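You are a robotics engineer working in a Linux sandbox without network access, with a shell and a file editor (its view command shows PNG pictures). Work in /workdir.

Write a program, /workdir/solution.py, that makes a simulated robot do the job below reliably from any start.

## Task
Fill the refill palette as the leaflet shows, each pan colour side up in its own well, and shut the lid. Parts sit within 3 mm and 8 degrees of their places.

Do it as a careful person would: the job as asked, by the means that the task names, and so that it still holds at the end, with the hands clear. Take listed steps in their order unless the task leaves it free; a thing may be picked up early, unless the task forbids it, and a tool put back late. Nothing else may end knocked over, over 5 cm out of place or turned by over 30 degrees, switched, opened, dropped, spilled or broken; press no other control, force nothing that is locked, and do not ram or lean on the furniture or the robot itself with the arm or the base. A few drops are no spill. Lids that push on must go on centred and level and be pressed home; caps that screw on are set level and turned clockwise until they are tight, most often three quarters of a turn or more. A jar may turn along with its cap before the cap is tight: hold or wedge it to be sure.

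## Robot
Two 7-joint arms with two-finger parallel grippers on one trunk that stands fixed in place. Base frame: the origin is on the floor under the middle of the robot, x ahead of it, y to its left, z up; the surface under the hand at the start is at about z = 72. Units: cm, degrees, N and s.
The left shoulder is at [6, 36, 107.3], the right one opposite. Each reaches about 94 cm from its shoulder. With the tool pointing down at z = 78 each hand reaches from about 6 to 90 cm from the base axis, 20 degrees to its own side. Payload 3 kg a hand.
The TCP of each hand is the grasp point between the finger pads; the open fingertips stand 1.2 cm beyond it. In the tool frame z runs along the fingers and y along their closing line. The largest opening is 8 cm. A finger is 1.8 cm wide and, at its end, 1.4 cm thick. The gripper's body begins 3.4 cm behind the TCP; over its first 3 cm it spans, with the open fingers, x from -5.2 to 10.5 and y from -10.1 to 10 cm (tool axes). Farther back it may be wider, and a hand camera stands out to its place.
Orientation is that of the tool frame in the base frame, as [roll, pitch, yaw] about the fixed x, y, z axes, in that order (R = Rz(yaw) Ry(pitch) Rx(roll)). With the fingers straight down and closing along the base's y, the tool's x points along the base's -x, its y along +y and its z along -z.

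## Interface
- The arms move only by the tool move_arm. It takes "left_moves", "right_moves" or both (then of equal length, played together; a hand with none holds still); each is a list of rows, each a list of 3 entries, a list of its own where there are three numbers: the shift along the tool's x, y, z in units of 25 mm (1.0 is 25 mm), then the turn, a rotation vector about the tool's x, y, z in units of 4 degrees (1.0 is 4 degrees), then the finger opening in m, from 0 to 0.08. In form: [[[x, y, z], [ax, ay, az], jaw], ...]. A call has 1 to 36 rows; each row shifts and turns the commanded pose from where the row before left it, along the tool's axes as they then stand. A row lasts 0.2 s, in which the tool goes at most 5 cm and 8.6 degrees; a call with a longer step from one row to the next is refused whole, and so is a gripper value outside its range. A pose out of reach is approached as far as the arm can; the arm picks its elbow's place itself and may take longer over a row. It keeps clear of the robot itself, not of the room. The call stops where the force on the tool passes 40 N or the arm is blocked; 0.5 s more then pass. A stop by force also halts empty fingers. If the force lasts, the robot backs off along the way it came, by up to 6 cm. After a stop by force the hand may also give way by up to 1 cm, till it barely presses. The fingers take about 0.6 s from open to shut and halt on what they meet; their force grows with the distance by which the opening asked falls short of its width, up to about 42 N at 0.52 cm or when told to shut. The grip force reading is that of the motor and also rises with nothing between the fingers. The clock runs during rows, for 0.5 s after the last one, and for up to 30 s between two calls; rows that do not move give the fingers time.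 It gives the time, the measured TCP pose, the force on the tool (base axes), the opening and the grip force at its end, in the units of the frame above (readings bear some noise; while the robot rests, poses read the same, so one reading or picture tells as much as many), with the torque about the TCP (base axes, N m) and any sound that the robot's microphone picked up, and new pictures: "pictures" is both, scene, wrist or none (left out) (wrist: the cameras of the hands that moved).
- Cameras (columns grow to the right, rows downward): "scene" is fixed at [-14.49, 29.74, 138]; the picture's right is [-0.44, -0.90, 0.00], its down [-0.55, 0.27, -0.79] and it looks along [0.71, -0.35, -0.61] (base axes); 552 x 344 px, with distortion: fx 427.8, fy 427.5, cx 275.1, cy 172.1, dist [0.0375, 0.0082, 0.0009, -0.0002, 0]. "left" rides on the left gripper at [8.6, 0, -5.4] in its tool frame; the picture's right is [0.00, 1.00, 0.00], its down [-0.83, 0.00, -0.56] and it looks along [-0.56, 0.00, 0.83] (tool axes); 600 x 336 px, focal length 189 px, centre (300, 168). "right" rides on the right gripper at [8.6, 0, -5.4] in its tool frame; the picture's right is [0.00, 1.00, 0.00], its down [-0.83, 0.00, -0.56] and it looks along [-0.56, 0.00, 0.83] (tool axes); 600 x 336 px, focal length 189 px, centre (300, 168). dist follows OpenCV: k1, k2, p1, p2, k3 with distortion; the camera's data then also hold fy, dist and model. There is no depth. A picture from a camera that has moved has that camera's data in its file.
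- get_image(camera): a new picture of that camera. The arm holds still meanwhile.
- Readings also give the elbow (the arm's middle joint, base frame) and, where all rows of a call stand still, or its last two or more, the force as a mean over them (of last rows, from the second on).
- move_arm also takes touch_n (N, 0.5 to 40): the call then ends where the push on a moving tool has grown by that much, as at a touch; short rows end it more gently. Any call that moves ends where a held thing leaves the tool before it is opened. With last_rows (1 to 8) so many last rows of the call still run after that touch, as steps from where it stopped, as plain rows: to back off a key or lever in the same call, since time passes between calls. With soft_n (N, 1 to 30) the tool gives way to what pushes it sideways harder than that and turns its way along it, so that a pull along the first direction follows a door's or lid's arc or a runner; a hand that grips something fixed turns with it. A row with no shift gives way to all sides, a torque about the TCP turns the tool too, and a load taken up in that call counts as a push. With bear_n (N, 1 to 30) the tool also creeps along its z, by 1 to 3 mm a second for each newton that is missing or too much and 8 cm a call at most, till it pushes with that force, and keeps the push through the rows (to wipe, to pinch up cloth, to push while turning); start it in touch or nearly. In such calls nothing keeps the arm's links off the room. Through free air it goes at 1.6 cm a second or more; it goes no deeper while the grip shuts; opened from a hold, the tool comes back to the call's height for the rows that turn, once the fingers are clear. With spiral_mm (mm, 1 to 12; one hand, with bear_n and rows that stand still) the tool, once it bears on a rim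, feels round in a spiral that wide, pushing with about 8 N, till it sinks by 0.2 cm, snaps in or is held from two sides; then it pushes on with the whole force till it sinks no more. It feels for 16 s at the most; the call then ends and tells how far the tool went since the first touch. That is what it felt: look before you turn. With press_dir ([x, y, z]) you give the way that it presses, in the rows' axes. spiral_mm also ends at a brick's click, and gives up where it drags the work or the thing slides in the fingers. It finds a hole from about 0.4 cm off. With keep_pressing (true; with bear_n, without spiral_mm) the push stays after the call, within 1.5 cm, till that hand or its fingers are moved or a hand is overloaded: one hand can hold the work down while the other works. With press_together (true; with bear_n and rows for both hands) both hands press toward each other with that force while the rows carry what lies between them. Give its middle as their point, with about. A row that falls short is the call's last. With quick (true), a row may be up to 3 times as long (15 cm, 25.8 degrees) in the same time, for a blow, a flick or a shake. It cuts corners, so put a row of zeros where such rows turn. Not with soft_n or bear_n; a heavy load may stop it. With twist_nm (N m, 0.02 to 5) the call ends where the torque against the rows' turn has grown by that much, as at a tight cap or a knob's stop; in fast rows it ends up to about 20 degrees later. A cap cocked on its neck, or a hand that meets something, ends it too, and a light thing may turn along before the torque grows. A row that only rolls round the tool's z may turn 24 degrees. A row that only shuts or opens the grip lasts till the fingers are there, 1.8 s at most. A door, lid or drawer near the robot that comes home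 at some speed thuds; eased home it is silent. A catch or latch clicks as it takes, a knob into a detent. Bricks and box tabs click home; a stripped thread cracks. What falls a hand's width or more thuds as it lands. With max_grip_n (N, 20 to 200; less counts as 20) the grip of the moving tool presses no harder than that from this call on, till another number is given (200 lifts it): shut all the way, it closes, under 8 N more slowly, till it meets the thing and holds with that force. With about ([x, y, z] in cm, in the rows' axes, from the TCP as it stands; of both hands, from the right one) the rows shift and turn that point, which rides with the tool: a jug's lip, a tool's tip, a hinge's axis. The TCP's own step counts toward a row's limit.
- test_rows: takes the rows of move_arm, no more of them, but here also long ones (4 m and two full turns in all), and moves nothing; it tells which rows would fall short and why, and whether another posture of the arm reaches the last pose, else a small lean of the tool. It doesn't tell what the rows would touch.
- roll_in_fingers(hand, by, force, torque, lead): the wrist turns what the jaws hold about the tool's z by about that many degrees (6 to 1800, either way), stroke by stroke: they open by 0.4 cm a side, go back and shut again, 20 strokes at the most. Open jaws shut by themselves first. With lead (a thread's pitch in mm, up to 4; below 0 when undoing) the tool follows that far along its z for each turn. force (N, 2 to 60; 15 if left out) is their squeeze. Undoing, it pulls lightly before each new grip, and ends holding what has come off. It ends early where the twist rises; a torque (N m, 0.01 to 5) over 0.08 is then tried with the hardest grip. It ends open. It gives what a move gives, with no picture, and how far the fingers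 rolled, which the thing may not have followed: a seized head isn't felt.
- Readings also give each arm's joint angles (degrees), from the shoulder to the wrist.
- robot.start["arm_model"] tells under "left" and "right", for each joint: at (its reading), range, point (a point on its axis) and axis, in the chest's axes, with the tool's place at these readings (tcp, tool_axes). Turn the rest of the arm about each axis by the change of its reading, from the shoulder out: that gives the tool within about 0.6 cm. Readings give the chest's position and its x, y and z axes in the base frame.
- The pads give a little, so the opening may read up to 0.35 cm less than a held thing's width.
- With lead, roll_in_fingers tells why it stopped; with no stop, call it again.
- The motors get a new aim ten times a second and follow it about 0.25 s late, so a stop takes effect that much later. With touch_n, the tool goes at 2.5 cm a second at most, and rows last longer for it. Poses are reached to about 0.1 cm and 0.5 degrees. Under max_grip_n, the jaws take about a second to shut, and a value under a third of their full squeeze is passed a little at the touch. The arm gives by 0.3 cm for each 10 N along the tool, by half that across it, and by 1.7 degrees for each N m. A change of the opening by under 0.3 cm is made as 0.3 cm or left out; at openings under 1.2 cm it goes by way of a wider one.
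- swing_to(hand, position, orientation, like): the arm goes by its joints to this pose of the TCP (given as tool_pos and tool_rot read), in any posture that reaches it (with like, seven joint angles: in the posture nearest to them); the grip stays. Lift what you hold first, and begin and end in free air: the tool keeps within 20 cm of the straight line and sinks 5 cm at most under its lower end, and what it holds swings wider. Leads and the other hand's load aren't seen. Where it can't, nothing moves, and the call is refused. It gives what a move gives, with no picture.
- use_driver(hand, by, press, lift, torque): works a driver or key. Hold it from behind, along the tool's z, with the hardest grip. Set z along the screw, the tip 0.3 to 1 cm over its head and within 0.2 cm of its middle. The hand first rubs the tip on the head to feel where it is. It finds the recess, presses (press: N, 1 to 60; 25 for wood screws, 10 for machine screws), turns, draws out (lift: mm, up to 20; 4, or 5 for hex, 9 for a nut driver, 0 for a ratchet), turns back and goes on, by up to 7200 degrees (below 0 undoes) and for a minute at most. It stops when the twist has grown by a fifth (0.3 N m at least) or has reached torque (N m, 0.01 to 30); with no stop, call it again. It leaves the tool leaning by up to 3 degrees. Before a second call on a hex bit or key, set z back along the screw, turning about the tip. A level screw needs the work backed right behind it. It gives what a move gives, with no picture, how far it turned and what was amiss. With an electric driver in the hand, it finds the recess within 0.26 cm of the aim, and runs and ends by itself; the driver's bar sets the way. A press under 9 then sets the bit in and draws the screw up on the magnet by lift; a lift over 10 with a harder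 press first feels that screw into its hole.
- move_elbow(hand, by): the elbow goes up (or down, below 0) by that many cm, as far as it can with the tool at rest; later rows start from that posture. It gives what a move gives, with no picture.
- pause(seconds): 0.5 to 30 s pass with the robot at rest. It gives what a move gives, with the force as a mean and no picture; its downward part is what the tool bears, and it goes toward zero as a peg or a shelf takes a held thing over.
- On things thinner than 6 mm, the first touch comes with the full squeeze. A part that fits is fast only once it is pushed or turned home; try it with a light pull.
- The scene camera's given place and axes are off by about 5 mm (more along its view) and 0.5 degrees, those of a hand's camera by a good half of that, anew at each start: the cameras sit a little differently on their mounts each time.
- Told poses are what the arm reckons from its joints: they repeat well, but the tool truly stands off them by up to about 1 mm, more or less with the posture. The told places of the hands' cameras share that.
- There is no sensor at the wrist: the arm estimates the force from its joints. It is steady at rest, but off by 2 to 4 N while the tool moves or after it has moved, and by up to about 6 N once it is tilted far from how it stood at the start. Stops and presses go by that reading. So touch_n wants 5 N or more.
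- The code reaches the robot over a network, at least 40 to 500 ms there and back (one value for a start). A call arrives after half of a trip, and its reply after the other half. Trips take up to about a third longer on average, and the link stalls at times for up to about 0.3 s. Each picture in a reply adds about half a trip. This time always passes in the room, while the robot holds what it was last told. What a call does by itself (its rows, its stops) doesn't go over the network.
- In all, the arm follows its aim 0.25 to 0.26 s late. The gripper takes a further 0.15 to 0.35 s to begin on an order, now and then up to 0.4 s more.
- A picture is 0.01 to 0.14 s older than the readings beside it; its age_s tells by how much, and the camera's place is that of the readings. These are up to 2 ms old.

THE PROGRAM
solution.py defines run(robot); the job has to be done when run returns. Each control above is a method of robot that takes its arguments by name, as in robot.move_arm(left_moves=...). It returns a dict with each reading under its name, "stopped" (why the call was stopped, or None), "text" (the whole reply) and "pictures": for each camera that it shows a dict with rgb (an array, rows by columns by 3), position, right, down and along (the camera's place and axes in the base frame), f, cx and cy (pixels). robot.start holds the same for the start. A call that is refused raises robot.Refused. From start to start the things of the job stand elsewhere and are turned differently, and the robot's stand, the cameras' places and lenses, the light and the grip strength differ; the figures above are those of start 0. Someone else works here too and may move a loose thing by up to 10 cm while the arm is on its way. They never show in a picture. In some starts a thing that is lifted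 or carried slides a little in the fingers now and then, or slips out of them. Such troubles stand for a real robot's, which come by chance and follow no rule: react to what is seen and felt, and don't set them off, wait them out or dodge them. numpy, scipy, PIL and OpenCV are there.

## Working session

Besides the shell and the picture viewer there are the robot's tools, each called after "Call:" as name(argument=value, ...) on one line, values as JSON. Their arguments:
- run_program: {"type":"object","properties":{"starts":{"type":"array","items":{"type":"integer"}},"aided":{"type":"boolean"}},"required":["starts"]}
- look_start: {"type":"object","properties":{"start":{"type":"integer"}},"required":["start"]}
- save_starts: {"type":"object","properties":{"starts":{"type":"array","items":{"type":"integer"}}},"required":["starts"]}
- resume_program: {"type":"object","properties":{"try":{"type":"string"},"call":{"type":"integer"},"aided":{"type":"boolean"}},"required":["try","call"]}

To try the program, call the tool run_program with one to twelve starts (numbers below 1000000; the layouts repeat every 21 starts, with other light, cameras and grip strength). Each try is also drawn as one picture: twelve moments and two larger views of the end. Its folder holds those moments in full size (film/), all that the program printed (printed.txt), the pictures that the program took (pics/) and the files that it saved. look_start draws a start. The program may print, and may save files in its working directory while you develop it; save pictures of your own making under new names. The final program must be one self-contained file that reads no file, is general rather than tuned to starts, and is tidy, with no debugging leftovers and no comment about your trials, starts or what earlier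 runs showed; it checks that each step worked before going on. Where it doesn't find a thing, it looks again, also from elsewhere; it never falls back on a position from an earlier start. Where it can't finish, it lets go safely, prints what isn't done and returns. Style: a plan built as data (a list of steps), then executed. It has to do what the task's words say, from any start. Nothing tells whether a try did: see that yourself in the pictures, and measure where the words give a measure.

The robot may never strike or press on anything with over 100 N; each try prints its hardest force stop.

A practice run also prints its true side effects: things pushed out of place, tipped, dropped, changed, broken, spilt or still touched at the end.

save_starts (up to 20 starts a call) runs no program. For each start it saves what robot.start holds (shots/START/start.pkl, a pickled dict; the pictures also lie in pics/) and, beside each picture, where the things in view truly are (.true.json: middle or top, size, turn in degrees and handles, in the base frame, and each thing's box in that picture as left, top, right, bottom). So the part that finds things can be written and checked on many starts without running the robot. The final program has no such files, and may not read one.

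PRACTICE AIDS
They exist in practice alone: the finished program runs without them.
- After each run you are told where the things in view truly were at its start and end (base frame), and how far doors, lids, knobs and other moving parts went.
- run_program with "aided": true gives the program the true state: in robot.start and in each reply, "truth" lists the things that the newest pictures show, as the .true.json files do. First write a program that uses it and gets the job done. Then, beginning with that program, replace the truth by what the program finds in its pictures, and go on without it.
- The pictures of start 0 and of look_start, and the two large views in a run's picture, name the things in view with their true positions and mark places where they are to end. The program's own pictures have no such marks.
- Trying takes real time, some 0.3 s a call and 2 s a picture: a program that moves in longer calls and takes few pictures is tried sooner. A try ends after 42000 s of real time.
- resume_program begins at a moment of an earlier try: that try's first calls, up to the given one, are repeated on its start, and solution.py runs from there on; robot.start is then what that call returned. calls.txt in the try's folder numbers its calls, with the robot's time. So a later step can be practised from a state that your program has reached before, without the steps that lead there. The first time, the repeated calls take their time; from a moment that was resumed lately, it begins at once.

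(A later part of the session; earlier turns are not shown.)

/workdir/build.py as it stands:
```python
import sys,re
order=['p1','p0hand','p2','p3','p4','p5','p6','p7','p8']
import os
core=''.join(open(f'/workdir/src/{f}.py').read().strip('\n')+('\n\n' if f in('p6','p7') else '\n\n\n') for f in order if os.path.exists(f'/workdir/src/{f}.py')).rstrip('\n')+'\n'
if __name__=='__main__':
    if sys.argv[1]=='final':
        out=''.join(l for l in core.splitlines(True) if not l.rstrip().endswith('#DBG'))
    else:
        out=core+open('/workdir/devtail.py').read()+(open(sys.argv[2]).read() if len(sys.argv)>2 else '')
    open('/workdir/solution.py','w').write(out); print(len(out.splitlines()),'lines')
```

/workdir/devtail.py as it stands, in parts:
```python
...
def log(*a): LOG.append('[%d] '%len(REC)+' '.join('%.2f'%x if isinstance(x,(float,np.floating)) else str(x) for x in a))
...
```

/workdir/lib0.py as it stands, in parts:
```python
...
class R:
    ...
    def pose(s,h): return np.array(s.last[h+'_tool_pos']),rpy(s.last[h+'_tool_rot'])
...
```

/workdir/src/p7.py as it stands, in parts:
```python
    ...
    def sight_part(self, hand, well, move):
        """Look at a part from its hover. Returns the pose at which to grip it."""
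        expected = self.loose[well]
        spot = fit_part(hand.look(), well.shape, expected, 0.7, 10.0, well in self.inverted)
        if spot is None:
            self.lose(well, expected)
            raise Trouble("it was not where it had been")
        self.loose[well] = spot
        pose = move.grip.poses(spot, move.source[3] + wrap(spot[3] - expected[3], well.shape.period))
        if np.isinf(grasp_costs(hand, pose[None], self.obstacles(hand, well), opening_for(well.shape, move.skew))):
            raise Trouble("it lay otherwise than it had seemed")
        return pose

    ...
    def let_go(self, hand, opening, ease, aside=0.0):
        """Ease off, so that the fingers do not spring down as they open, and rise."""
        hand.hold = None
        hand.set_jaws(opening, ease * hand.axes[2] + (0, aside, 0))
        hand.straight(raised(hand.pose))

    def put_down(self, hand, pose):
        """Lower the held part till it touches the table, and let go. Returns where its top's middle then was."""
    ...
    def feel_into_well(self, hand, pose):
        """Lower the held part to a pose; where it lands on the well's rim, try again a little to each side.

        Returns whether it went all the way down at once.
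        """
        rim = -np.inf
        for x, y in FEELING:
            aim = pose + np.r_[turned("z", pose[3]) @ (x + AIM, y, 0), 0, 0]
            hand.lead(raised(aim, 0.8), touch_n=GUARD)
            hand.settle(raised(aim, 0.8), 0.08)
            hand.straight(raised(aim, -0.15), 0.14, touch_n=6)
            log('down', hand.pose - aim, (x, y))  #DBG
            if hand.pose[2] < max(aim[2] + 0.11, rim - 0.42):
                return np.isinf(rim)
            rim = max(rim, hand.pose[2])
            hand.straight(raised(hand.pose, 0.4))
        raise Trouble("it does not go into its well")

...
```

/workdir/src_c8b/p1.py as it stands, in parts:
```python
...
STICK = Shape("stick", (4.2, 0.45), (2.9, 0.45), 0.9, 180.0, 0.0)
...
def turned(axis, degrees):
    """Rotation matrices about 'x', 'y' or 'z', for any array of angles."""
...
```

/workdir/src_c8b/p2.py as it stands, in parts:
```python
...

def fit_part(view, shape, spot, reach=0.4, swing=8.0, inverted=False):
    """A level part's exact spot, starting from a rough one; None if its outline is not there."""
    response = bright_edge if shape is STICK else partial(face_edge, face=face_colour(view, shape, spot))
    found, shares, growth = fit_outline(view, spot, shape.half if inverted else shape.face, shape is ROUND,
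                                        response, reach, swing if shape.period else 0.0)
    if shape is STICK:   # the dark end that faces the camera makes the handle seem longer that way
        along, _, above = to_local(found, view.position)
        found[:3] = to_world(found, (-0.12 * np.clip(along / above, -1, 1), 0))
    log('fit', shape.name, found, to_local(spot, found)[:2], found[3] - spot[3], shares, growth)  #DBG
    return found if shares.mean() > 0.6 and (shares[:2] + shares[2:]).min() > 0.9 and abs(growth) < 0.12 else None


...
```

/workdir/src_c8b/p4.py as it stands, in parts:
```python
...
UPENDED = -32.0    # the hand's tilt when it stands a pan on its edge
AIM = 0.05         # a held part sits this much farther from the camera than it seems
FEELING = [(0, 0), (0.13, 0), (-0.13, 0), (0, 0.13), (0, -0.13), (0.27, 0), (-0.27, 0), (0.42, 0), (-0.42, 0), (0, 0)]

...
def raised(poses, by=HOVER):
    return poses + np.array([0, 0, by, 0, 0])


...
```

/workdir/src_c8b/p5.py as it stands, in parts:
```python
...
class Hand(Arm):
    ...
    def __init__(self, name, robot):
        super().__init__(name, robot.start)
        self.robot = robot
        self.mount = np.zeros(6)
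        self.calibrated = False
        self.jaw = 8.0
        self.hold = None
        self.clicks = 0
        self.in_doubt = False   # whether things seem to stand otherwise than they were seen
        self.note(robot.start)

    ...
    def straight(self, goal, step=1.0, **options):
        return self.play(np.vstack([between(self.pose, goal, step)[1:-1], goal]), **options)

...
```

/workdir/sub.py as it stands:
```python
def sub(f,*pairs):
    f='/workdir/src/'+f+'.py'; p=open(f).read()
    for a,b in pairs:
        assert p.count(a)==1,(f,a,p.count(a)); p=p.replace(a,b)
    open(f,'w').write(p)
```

```bash
cd /workdir && W=230 ./lg 026_start20 190 206; echo; W=230 ./lg 026_start22 56 70; echo; for a in "026_start20 171 172" "026_start24 128 129" "026_start30 153 154" "026_start39 45 46"; do ./lg $a "fit|TROUBLE"; done
```

```text
[190] play left 1 [75.99 2.3 74.93 80.84 -8.] err [0.04 -0.03 0.04 0.04 -0.] 3.71 [2.5, -0.2, 1.2] t 502.50 sw 3.57 ey 23.31 twist -0.23 
[191] play left 4 [76.01 2.34 73.87 80.84 -8.] err [0.06 0.01 -0.02 0.05 0.] 3.71 [2.8, 1.0, 1.1] t 504.00 sw 3.73 ey 23.31 twist -0.23 
[192] jaws 0.00 2.50 19.20 None [76.01 2.34 73.89 80.84 -8.1]
[192] held [-0.29 -0.05 0.94 -0.04] [0.06 0.01 -0. 0.04 -0.1] None
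[193] play left 3 [75.8 2.33 76.54 80.83 -8.] err [-0.15 0. -0.05 0.03 -0.] 2.50 [2.2, 0.9, 0.6] t 507.70 sw 3.67 ey 23.50 twist 0.02 
[193] way [[60.8, -3.6, 76.6, 90.1, -8.0]] ends [3.45 1.94]
[194] play left 8 [60.83 -3.52 76.66 89.8 -7.9] err [0.06 0.05 0.07 -0.27 0.1] 2.50 [3.8, 0.7, 2.3] t 510.10 sw 1.97 ey 20.31 twist -1.12 
[195] fit square [60.75 -3.85 75.77 89.27] [0.09 0.08] -0.53 [0.83 1. 1. 0.5] 0.04
[195] held now [-0.2 -0.08 0.93 -0.53] [0.09 -0.08 -0.01 -0.53]
[195] palette [50.49 1.2 72.66 180.04] [-0.02 -0.02 0.01 -0.03] 11 13 True 0.38
[196] play left 2 [60.71 -3.54 75.35 89.81 -7.9] err [-0.04 -0.02 0. -0.22 0.] 2.50 [2.0, 1.1, 1.8] t 511.70 sw 2.19 ey 20.10 twist -1.14 
[197] play left 1 [60.82 -3.46 75.33 90.3 -7.9] err [0.07 0.06 -0.02 0.26 0.] 2.50 [2.7, 0.5, 1.7] t 512.60 sw 2.11 ey 20.10 twist -1.12 
[198] play left 1 [60.72 -3.54 75.31 90.31 -7.8] err [-0.03 -0.02 -0.04 0.28 0.1] 2.50 [3.0, 0.4, 1.4] t 513.50 sw 2.11 ey 20.10 twist -1.28 
[199] play left 1 [60.74 -3.55 75.43 89.86 -8.2] err [-0.01 -0.03 0.08 -0.18 -0.3] 2.50 [2.7, 0.7, 1.5] t 514.50 sw 2.49 ey 20.30 twist -1.11 
[200] play left 8 [60.74 -3.58 74.56 89.7 -8.] err [-0.01 -0.06 0.16 -0.34 -0.1] 2.50 [0.8, 1.4, 5.5] t 516.80 sw 2.46 ey 20.00 twist -0.99 
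[200] down [-0.01 -0.06 0.01 -0.34 -0.1] (0, 0)
[201] jaws 2.82 2.81 0.30 stopped in row 4 (left hand): the force on the tool passed its limit at 40 N (the readings are from after the stop) [60.74 -3.57 74.57 89.8 -7.9]
[202] play left 4 [60.73 -3.56 74.53 89.8 -7.9] err [-0.01 0.01 -3.74 0. 0.] 2.81 [2.6, 0.2, 0.2] stopped in row 2 (left hand): the force on the tool passed its limit at 40 N (the readings are from after the stop) t 519.10 sw 2.39
[203] palette [50.51 1.2 72.66 180.02] [0.01 -0. 0.01 -0.02] 9 11 False 0.86
[203] fit square [60.78 -3.96 73.65 180.59] [-0.02 -0.04] 0.57 [1. 0.42 0. 0.92] 0.06
[203] sits white pan False
[203] way [[60.1, -5.1, 83.6, 60.0, 0.0]] ends [0.46 2.2]
[204] play left 10 [60.08 -5.1 83.57 59.9 0.2] err [-0.02 0.01 -0.03 -0.1 0.2] 2.81 [1.4, -0.3, -0.3] t 522.30 sw 2.70 ey 20.79 twist 2.29 
[205] jaws 8.00 7.96 0.10 None [60.07 -5.09 83.58 59.9 0.2]
[206] way [[61.1, -4.2, 87.2, -5.5, 0.1], [61.1, -4.2, 87.2, -30.0, 0.0]] ends [2.19 3.25]
[206] elbow [2.7 -11.7 -7.8 -3.9 -0. 3.9 7.8 11.7] [14 15 15 15 15 12 6 1] [1.01 0.86 0.56 0.49 0.79 1.11 1.44 1.78] 3 [9.04 -0.02 -10.27 0.01 9.48 -0.04 -5.65]

[56] jaws 0.00 2.50 18.60 None [65.92 14.07 73.81 87.8 -8.]
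[56] held [-0.34 -0.08 0.87 -90.04] [0.08 0.05 -0.08 0.04 -0.] None
[57] play left 3 [65.79 14.02 76.6 87.3 -8.] err [-0.05 0. 0.01 -0.46 0.] 2.50 [0.4, 0.1, -0.4] t 135.70 sw 3.87 ey 28.68 twist 0.37 
[57] way [[64.0, -4.6, 76.6, 87.0, -8.0]] ends [4.64 1.8]
[58] play left 8 [64. -4.58 76.63 87.4 -8.] err [0.05 0.01 0.04 0.43 0.] 2.50 [0.0, 0.7, 0.1] t 138.10 sw 3.32 ey 20.38 twist 0.04 
[59] fit square [64.1 -5.04 75.82 87.48] [0. -0.12] 0.08 [1. 0.42 0.92 1.] 0.02
[59] held now [-0.33 0.12 0.86 0.08] [0. 0.12 -0. 0.08]
[59] palette [53.87 0.66 72.67 176.63] [-0.1 -0.09 0.02 -0.34] 10 11 True 0.25
[60] play left 2 [63.88 -4.66 75.29 86.3 -7.9] err [0.05 -0.03 0.01 -0.33 0.1] 2.50 [0.5, 0.0, 1.1] t 140.10 sw 3.65 ey 20.30 twist 0.34 
[61] play left 1 [63.87 -4.67 75.31 86.8 -8.] err [0.04 -0.04 0.03 0.17 -0.] 2.50 [-0.4, 0.7, 0.7] t 141.10 sw 3.56 ey 20.19 twist 0.30 
[62] play left 1 [63.79 -4.63 75.29 86.8 -8.] err [-0.04 0. 0.01 0.17 -0.] 2.50 [0.8, 0.6, 1.1] t 142.10 sw 3.56 ey 20.21 twist 0.32 
[63] play left 8 [63.88 -4.66 74.79 86.33 -8.] err [0.05 -0.03 0.46 -0.3 0.] 2.50 [-2.1, 1.4, 5.4] stopped in row 8 (left hand): the force on the tool passed its limit at 40 N (the readings are from after the stop) t 144.40 sw 3.6
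[63] down [0.05 -0.03 0.31 -0.3 0.] (0, 0)
[64] play left 1 [63.87 -4.65 74.85 86.3 -8.] err [-0.01 0.01 -0.34 -0.03 0.] 2.50 [0.1, 0.1, -0.5] t 145.40 sw 3.76 ey 20.19 twist 0.49 
[65] play left 1 [63.83 -4.5 75.39 86.3 -8.] err [-0.01 0. 0.11 -0.33 0.] 2.50 [0.1, 0.7, -1.0] t 146.40 sw 3.79 ey 20.40 twist 0.55 
[66] play left 1 [63.86 -4.53 75.25 86.8 -8.] err [0.02 -0.03 -0.03 0.17 -0.] 2.50 [0.3, 0.7, 0.2] t 147.60 sw 3.64 ey 20.31 twist 0.43 
[67] play left 7 [63.87 -4.56 74.49 86.8 -8.] err [0.03 -0.06 0.16 0.17 -0.] 2.50 [-0.1, 0.7, 5.5] t 149.80 sw 3.78 ey 20.20 twist 0.49 
[67] down [0.03 -0.06 0.01 0.17 -0.] (0.13, 0)
[68] jaws 2.82 2.81 0.00 None [63.82 -4.52 74.5 86.8 -7.9]
[69] play left 4 [63.79 -4.51 78.11 86.8 -7.9] err [-0.03 0.01 -0.09 0. 0.] 2.81 [-0.2, 0.7, -0.2] t 153.00 sw 3.66 ey 20.80 twist 0.50 
[69] way [[63.8, -4.7, 87.2, 90.0, 0.0]] ends [2.53 5.]
[70] play left 4 [63.88 -4.67 87.25 90.1 -0.1] err [0.08 0.04 0.02 0.1 -0.1] 2.81 [0.9, -0.4, 0.1] t 154.80 sw 0.08 ey 20.61 twist -0.04 

[172] fit square [75.9 2.13 73. 80.52] [0.18 0.13] 0.32 [1. 1. 0. 0.] 0.03
[172] TROUBLE set the white pan into its well it was not where it had been
[129] fit square [83.8 8.6 73. 30.] [0. 0.] 0.00 [0. 0. 0. 0.] 0.00
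[129] TROUBLE set the red pan into its well it was not where it had been
[154] fit square [64.75 -15.07 73. 45.84] [-0.17 0.25] -4.16 [0. 0.08 0.08 0.25] 0.02
[154] TROUBLE set the pink pan into its well it was not where it had been
[46] fit square [79.44 6.56 73. 60.68] [-0.62 -0.] 0.68 [0. 0. 0.17 0.] 0.02
[46] TROUBLE set the white pan into its well it was not where it had been
```

```bash
cd /workdir && W=200 ./lg 026_start28 430 520 "SEAT|STAGE|down|held|palette|sits|seated\?|FOUND|TROUBLE|put"; echo;  W=200 ./lg 025_start19 40 230 "SEAT|STAGE|down|held|palette|sits|seated\?|FOUND|TROUBLE|put"
```

```text
[430] SLIP black pan [84.91 26.5 76.56 224.1 -3.7] stopped in row 25 (left hand): the held thing left the tool 880.30
[430] TROUBLE set the black pan into its well the part slipped out
[439] palette [57.75 14.92 72.62 320.37] [-0.02 -0.01 -0.03 0.02] 6 6 True 0.34
[439] palette [57.85 14.97 72.64 320.57] [0.07 0.03 -0.01 0.22] 8 10 False 0.39
[439] FOUND black pan [85.14 27.1 73.02 31.67] 73.14 False
[439] SEAT black pan left G-8,0.4 [84.8 26.89 73.89 211.67 -8.] [66.21 9.04 74.54 230.47 -8.] 8.77
[448] held [-0.31 -0. 0.86 -180.35] [-0.03 -0.02 -0.08 0.35 0.] None
[452] held now [-0.14 0.03 0.84 0.16] [0.18 0.03 -0.03 0.16]
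[452] palette [57.77 14.91 72.65 320.31] [-0.03 -0.03 -0. -0.16] 11 11 True 0.49
[454] down [0.07 -0.01 0.24 -0.01 0.] (0, 0)
[458] down [0.09 0.02 0.21 -0.02 0.] (0.13, 0)
[462] down [0.07 -0.08 0.26 -0.01 0.] (-0.13, 0)
[465] down [0.03 -0.02 0.33 -0.01 0.] (0, 0.13)
[468] down [-0.04 -0.01 0.41 0. 0.] (0, -0.13)
[471] down [0.01 -0.03 0.36 0. 0.] (0.27, 0)
[477] down [0.07 -0.05 0.36 -0.01 0.] (-0.27, 0)
[481] down [0. -0.06 0.37 -0.07 -0.2] (0.42, 0)
[487] down [0.09 0.01 0.35 -0.01 0.] (-0.42, 0)
[490] down [0.06 -0.03 0.18 0. 0.] (0, 0)
[491] TROUBLE set the black pan into its well it does not go into its well
[496] put [-0.03 0.05 -0.15 0.06 -0.] [85.15 27.18 72.8 211.73]
[498] SEAT black pan left G-8,0.4 [84.81 26.97 73.89 211.73 -8.] [66.17 8.98 74.54 230.31 -8.] 8.69
[503] held [-0.3 -0.06 0.92 -0.11] [-0.06 0.03 -0.02 0.11 -0.3] None
[507] palette [57.76 14.87 72.65 320.33] [-0.01 -0.04 0. 0.02] 11 12 True 0.44
[510] down [-0.03 -0.02 0.03 -0.01 -0.2] (0, 0)
[513] palette [57.73 14.92 72.66 320.36] [-0.04 0.04 0.01 0.03] 11 13 False 0.40
[513] sits black pan (([0.06, -0.09, 0.]), 0.2140511415752826)
[513] SEAT first applicator left G0,0 [39.25 4.85 73.68 145. 0.] [49.3 13.84 74.33 140.36 0.] 7.85
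[520] held [0. 0.09 0.8 -0.17] [-0.05 -0.07 0.02 0.17 0.] None

[47] SEAT white pan right G-8,0.4 [72.9 -7.05 73.89 300. -8.] [50.08 -9.88 74.54 347.06 -8.] 11.10
[56] held [-0.26 0.01 0.99 -269.82] [0.01 0.01 0.05 -0.18 -0.1] None
[59] held now [-0.35 -0.02 1. -1.27] [-0.09 -0.02 0.01 -1.27]
[59] palette [57.07 -0.97 72.66 77.04] [0.01 -0. 0.01 -0.02] 10 11 False 0.51
[61] down [0.01 0.05 0.28 -0.08 -0.2] (0, 0)
[66] down [-0.04 0.05 0.39 -0.03 0.] (0.13, 0)
[69] down [0.09 0.01 -0.04 -0. 0.3] (-0.13, 0)
[78] palette [57.08 -0.98 72.66 77.08] [0.01 -0.01 0.01 0.04] 11 16 False 0.13
[78] palette [57.05 -0.98 72.64 77.16] [-0.02 -0.01 -0.01 0.12] 7 16 False 0.24
[78] palette [57.06 -0.98 72.66 77.01] [-0.01 -0.01 0.01 -0.03] 10 16 False 0.21
[78] seated? white pan [-0.01 -0.06 -0.05] 0.07 0.75 3 True
[78] FOUND white pan [49.7 -9.81 73.65 77.08] 72.65 False
[78] STAGE yellow pan right G20,0 0 [80.5 1.55 73.72 380. 20.] [72. -4. 73.72 360. 20.] 17.32
[86] held [-0.31 0. 0.72 -360.15] [0.04 0.02 0.06 0.15 -0.] None
[90] put [-0.03 -0.02 0.02 -0.03 -0.] [71.93 -4.02 72.96 359.97]
[92] SEAT yellow pan right G-8,0.4 [72.33 -4.02 73.89 359.97 -8.] [51.01 -5.9 74.54 347.08 -8.] 9.02
[97] held [-0.31 -0.08 0.91 -0.35] [0.04 -0.07 -0.03 0.35 -0.3] None
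[100] held now [-0.23 -0.01 0.9 -2.1] [0.08 -0.01 -0.01 -2.1]
[100] palette [57.05 -0.96 72.66 77.02] [-0.01 0.02 0.01 -0.07] 14 14 True 0.76
[103] down [-0.02 0.01 0.41 -0.15 0.] (0, 0)
[109] down [-0.03 0.04 0.53 -0.26 -0.1] (0.13, 0)
[115] down [0.02 -0.03 0.19 0.1 -0.1] (-0.13, 0)
[121] down [-0.02 0.03 0.65 0.1 -0.1] (0, 0.13)
[124] down [0. 0.05 0.37 0.07 0.4] (0, -0.13)
[128] down [-0.02 -0. 0.58 0.1 -0.1] (0.27, 0)
[134] down [0.13 -0.06 0.54 0.1 -0.1] (-0.27, 0)
[139] down [-0.03 0.01 0.58 0.1 0.] (0.42, 0)
[145] down [0.02 0.01 0.63 -0.02 -0.1] (-0.42, 0)
[148] down [-0.04 0.07 0.48 -0.02 -0.1] (0, 0)
[149] TROUBLE set the yellow pan into its well it does not go into its well
[155] put [-0.02 -0.05 0.08 0.05 0.2] [71.87 -4.07 73.11 360.01]
[157] SEAT yellow pan right G-8,0.4 [72.27 -4.07 73.89 360.01 -8.] [50.99 -5.87 74.54 347.02 -8.] 9.02
[162] held [-0.29 0.01 0.96 0.07] [0.02 0.01 0.02 -0.07 0.1] None
[165] held now [-0.32 -0.03 0.96 -0.91] [-0.03 -0.03 0. -0.91]
[165] palette [57.07 -0.96 72.67 77.06] [0.02 -0. 0.02 0.05] 12 14 False 0.47
[170] down [-0. -0.02 -0.02 0.04 0.] (0, 0)
[173] palette [57.05 -0.98 72.64 77.09] [-0.02 -0.02 -0.01 0.03] 14 15 False 0.22
[173] sits yellow pan (([0.02, -0.07, 0.]), -0.00426588965571284)
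[173] SEAT orange pan right G-8,0.4 [78.45 -14.05 73.89 180. -8.] [51.91 -1.91 74.54 347.09 -8.] 13.69
[184] held [-0.29 0. 0.95 -179.77] [-0.02 0. 0.01 -0.23 -0.1] None
[191] held now [-0.11 0.03 0.92 -1.2] [0.18 0.03 -0.03 -1.2]
[191] palette [57.06 -0.96 72.64 77.1] [0.01 0.02 -0.01 0.] 14 15 False 0.25
[196] down [0.01 0.08 0.24 0.2 0.2] (0, 0)
[202] down [0.03 0.01 0.38 -0.28 -0.2] (0.13, 0)
[208] down [-0.02 -0.03 -0.06 0.2 -0.1] (-0.13, 0)
[217] palette [57.01 -1.09 72.65 77.15] [-0.05 -0.12 -0. 0.05] 14 16 False 0.20
[217] palette [57.03 -1.07 72.65 77.22] [-0.03 -0.11 -0. 0.12] 10 16 False 0.31
[217] palette [56.99 -1.06 72.64 77.15] [-0.07 -0.1 -0.01 0.06] 10 16 False 0.30
[217] seated? orange pan [0.08 0.03 -0.07] -0.01 0.64 3 True
[217] FOUND orange pan [51.48 -1.92 73.65 77.18] 72.65 False
[217] SEAT red pan right G-8,0.4 [79.4 -6.3 73.89 210. -8.] [52.78 1.99 74.54 347.18 -8.] 11.09
[225] held [-0.24 0.01 0.85 -180.33] [0.05 0.01 -0.08 0.33 0.1] None
```

```bash
cd /workdir && cp -r src src_c9a && cat > /tmp/e.py <<'EOF'
import sys; sys.path.insert(0,'/workdir')
from sub import sub
sub('p2',
('''def fit_part(view, shape, spot, reach=0.4, swing=8.0, inverted=False):
    """A level part's exact spot, starting from a rough one; None if its outline is not there."""''',
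'''def fit_part(view, shape, spot, reach=0.4, swing=8.0, inverted=False, sides=2.4):
    """A level part's exact spot, starting from a rough one; None unless so many sides of its outline are there."""'''),
('shares.mean() > 0.6 and (shares[:2]','shares.sum() > sides and (shares[:2]'))
sub('p7',
('0.7, 10.0, well in self.inverted)','0.7, 10.0, well in self.inverted, sides=1.85)'),
('''        hand.straight(raised(hand.pose))

    def put_down''','''        clear = raised(hand.pose)
        for _ in range(3):
            if not hand.straight(clear):
                break

    def put_down'''),
('''        rim = -np.inf
        for x, y in FEELING:
            aim = pose + np.r_[turned("z", pose[3]) @ (x + AIM, y, 0), 0, 0]
''','''        rim, allowance = -np.inf, PROUD * (2 if hand.hold.well.shape is STICK else 1)
        for x, y in FEELING:
            aim = pose + np.r_[turned("z", pose[3]) @ (x + hand.aim, y, 0), 0, 0]
'''),
('''            log('down', hand.pose - aim, (x, y))  #DBG
            if hand.pose[2] < max(aim[2] + 0.11, rim - 0.42):
                return np.isinf(rim)
''','''            log('down', hand.pose - aim, (x, y), hand.aim)  #DBG
            if hand.pose[2] < max(aim[2] + allowance, rim - 0.42):
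                hand.aim = np.clip(hand.aim + np.sign(x) * 0.06, AIM - 0.13, AIM + 0.13)
                return np.isinf(rim) and hand.pose[2] < aim[2] + PROUD
'''))
sub('p4',
('''AIM = 0.05         # a held part sits this much farther from the camera than it seems
''','''AIM = 0.05         # a held part sits about this much farther from the camera than it seems
PROUD = 0.11       # a part that stops this near the height of its well's floor is in the well
'''))
sub('p5',('''        self.jaw = 8.0
''','''        self.aim = AIM
        self.jaw = 8.0
'''))
EOF
python /tmp/e.py && python build.py dev && python -c "import solution"
```

```text
2091 lines
```

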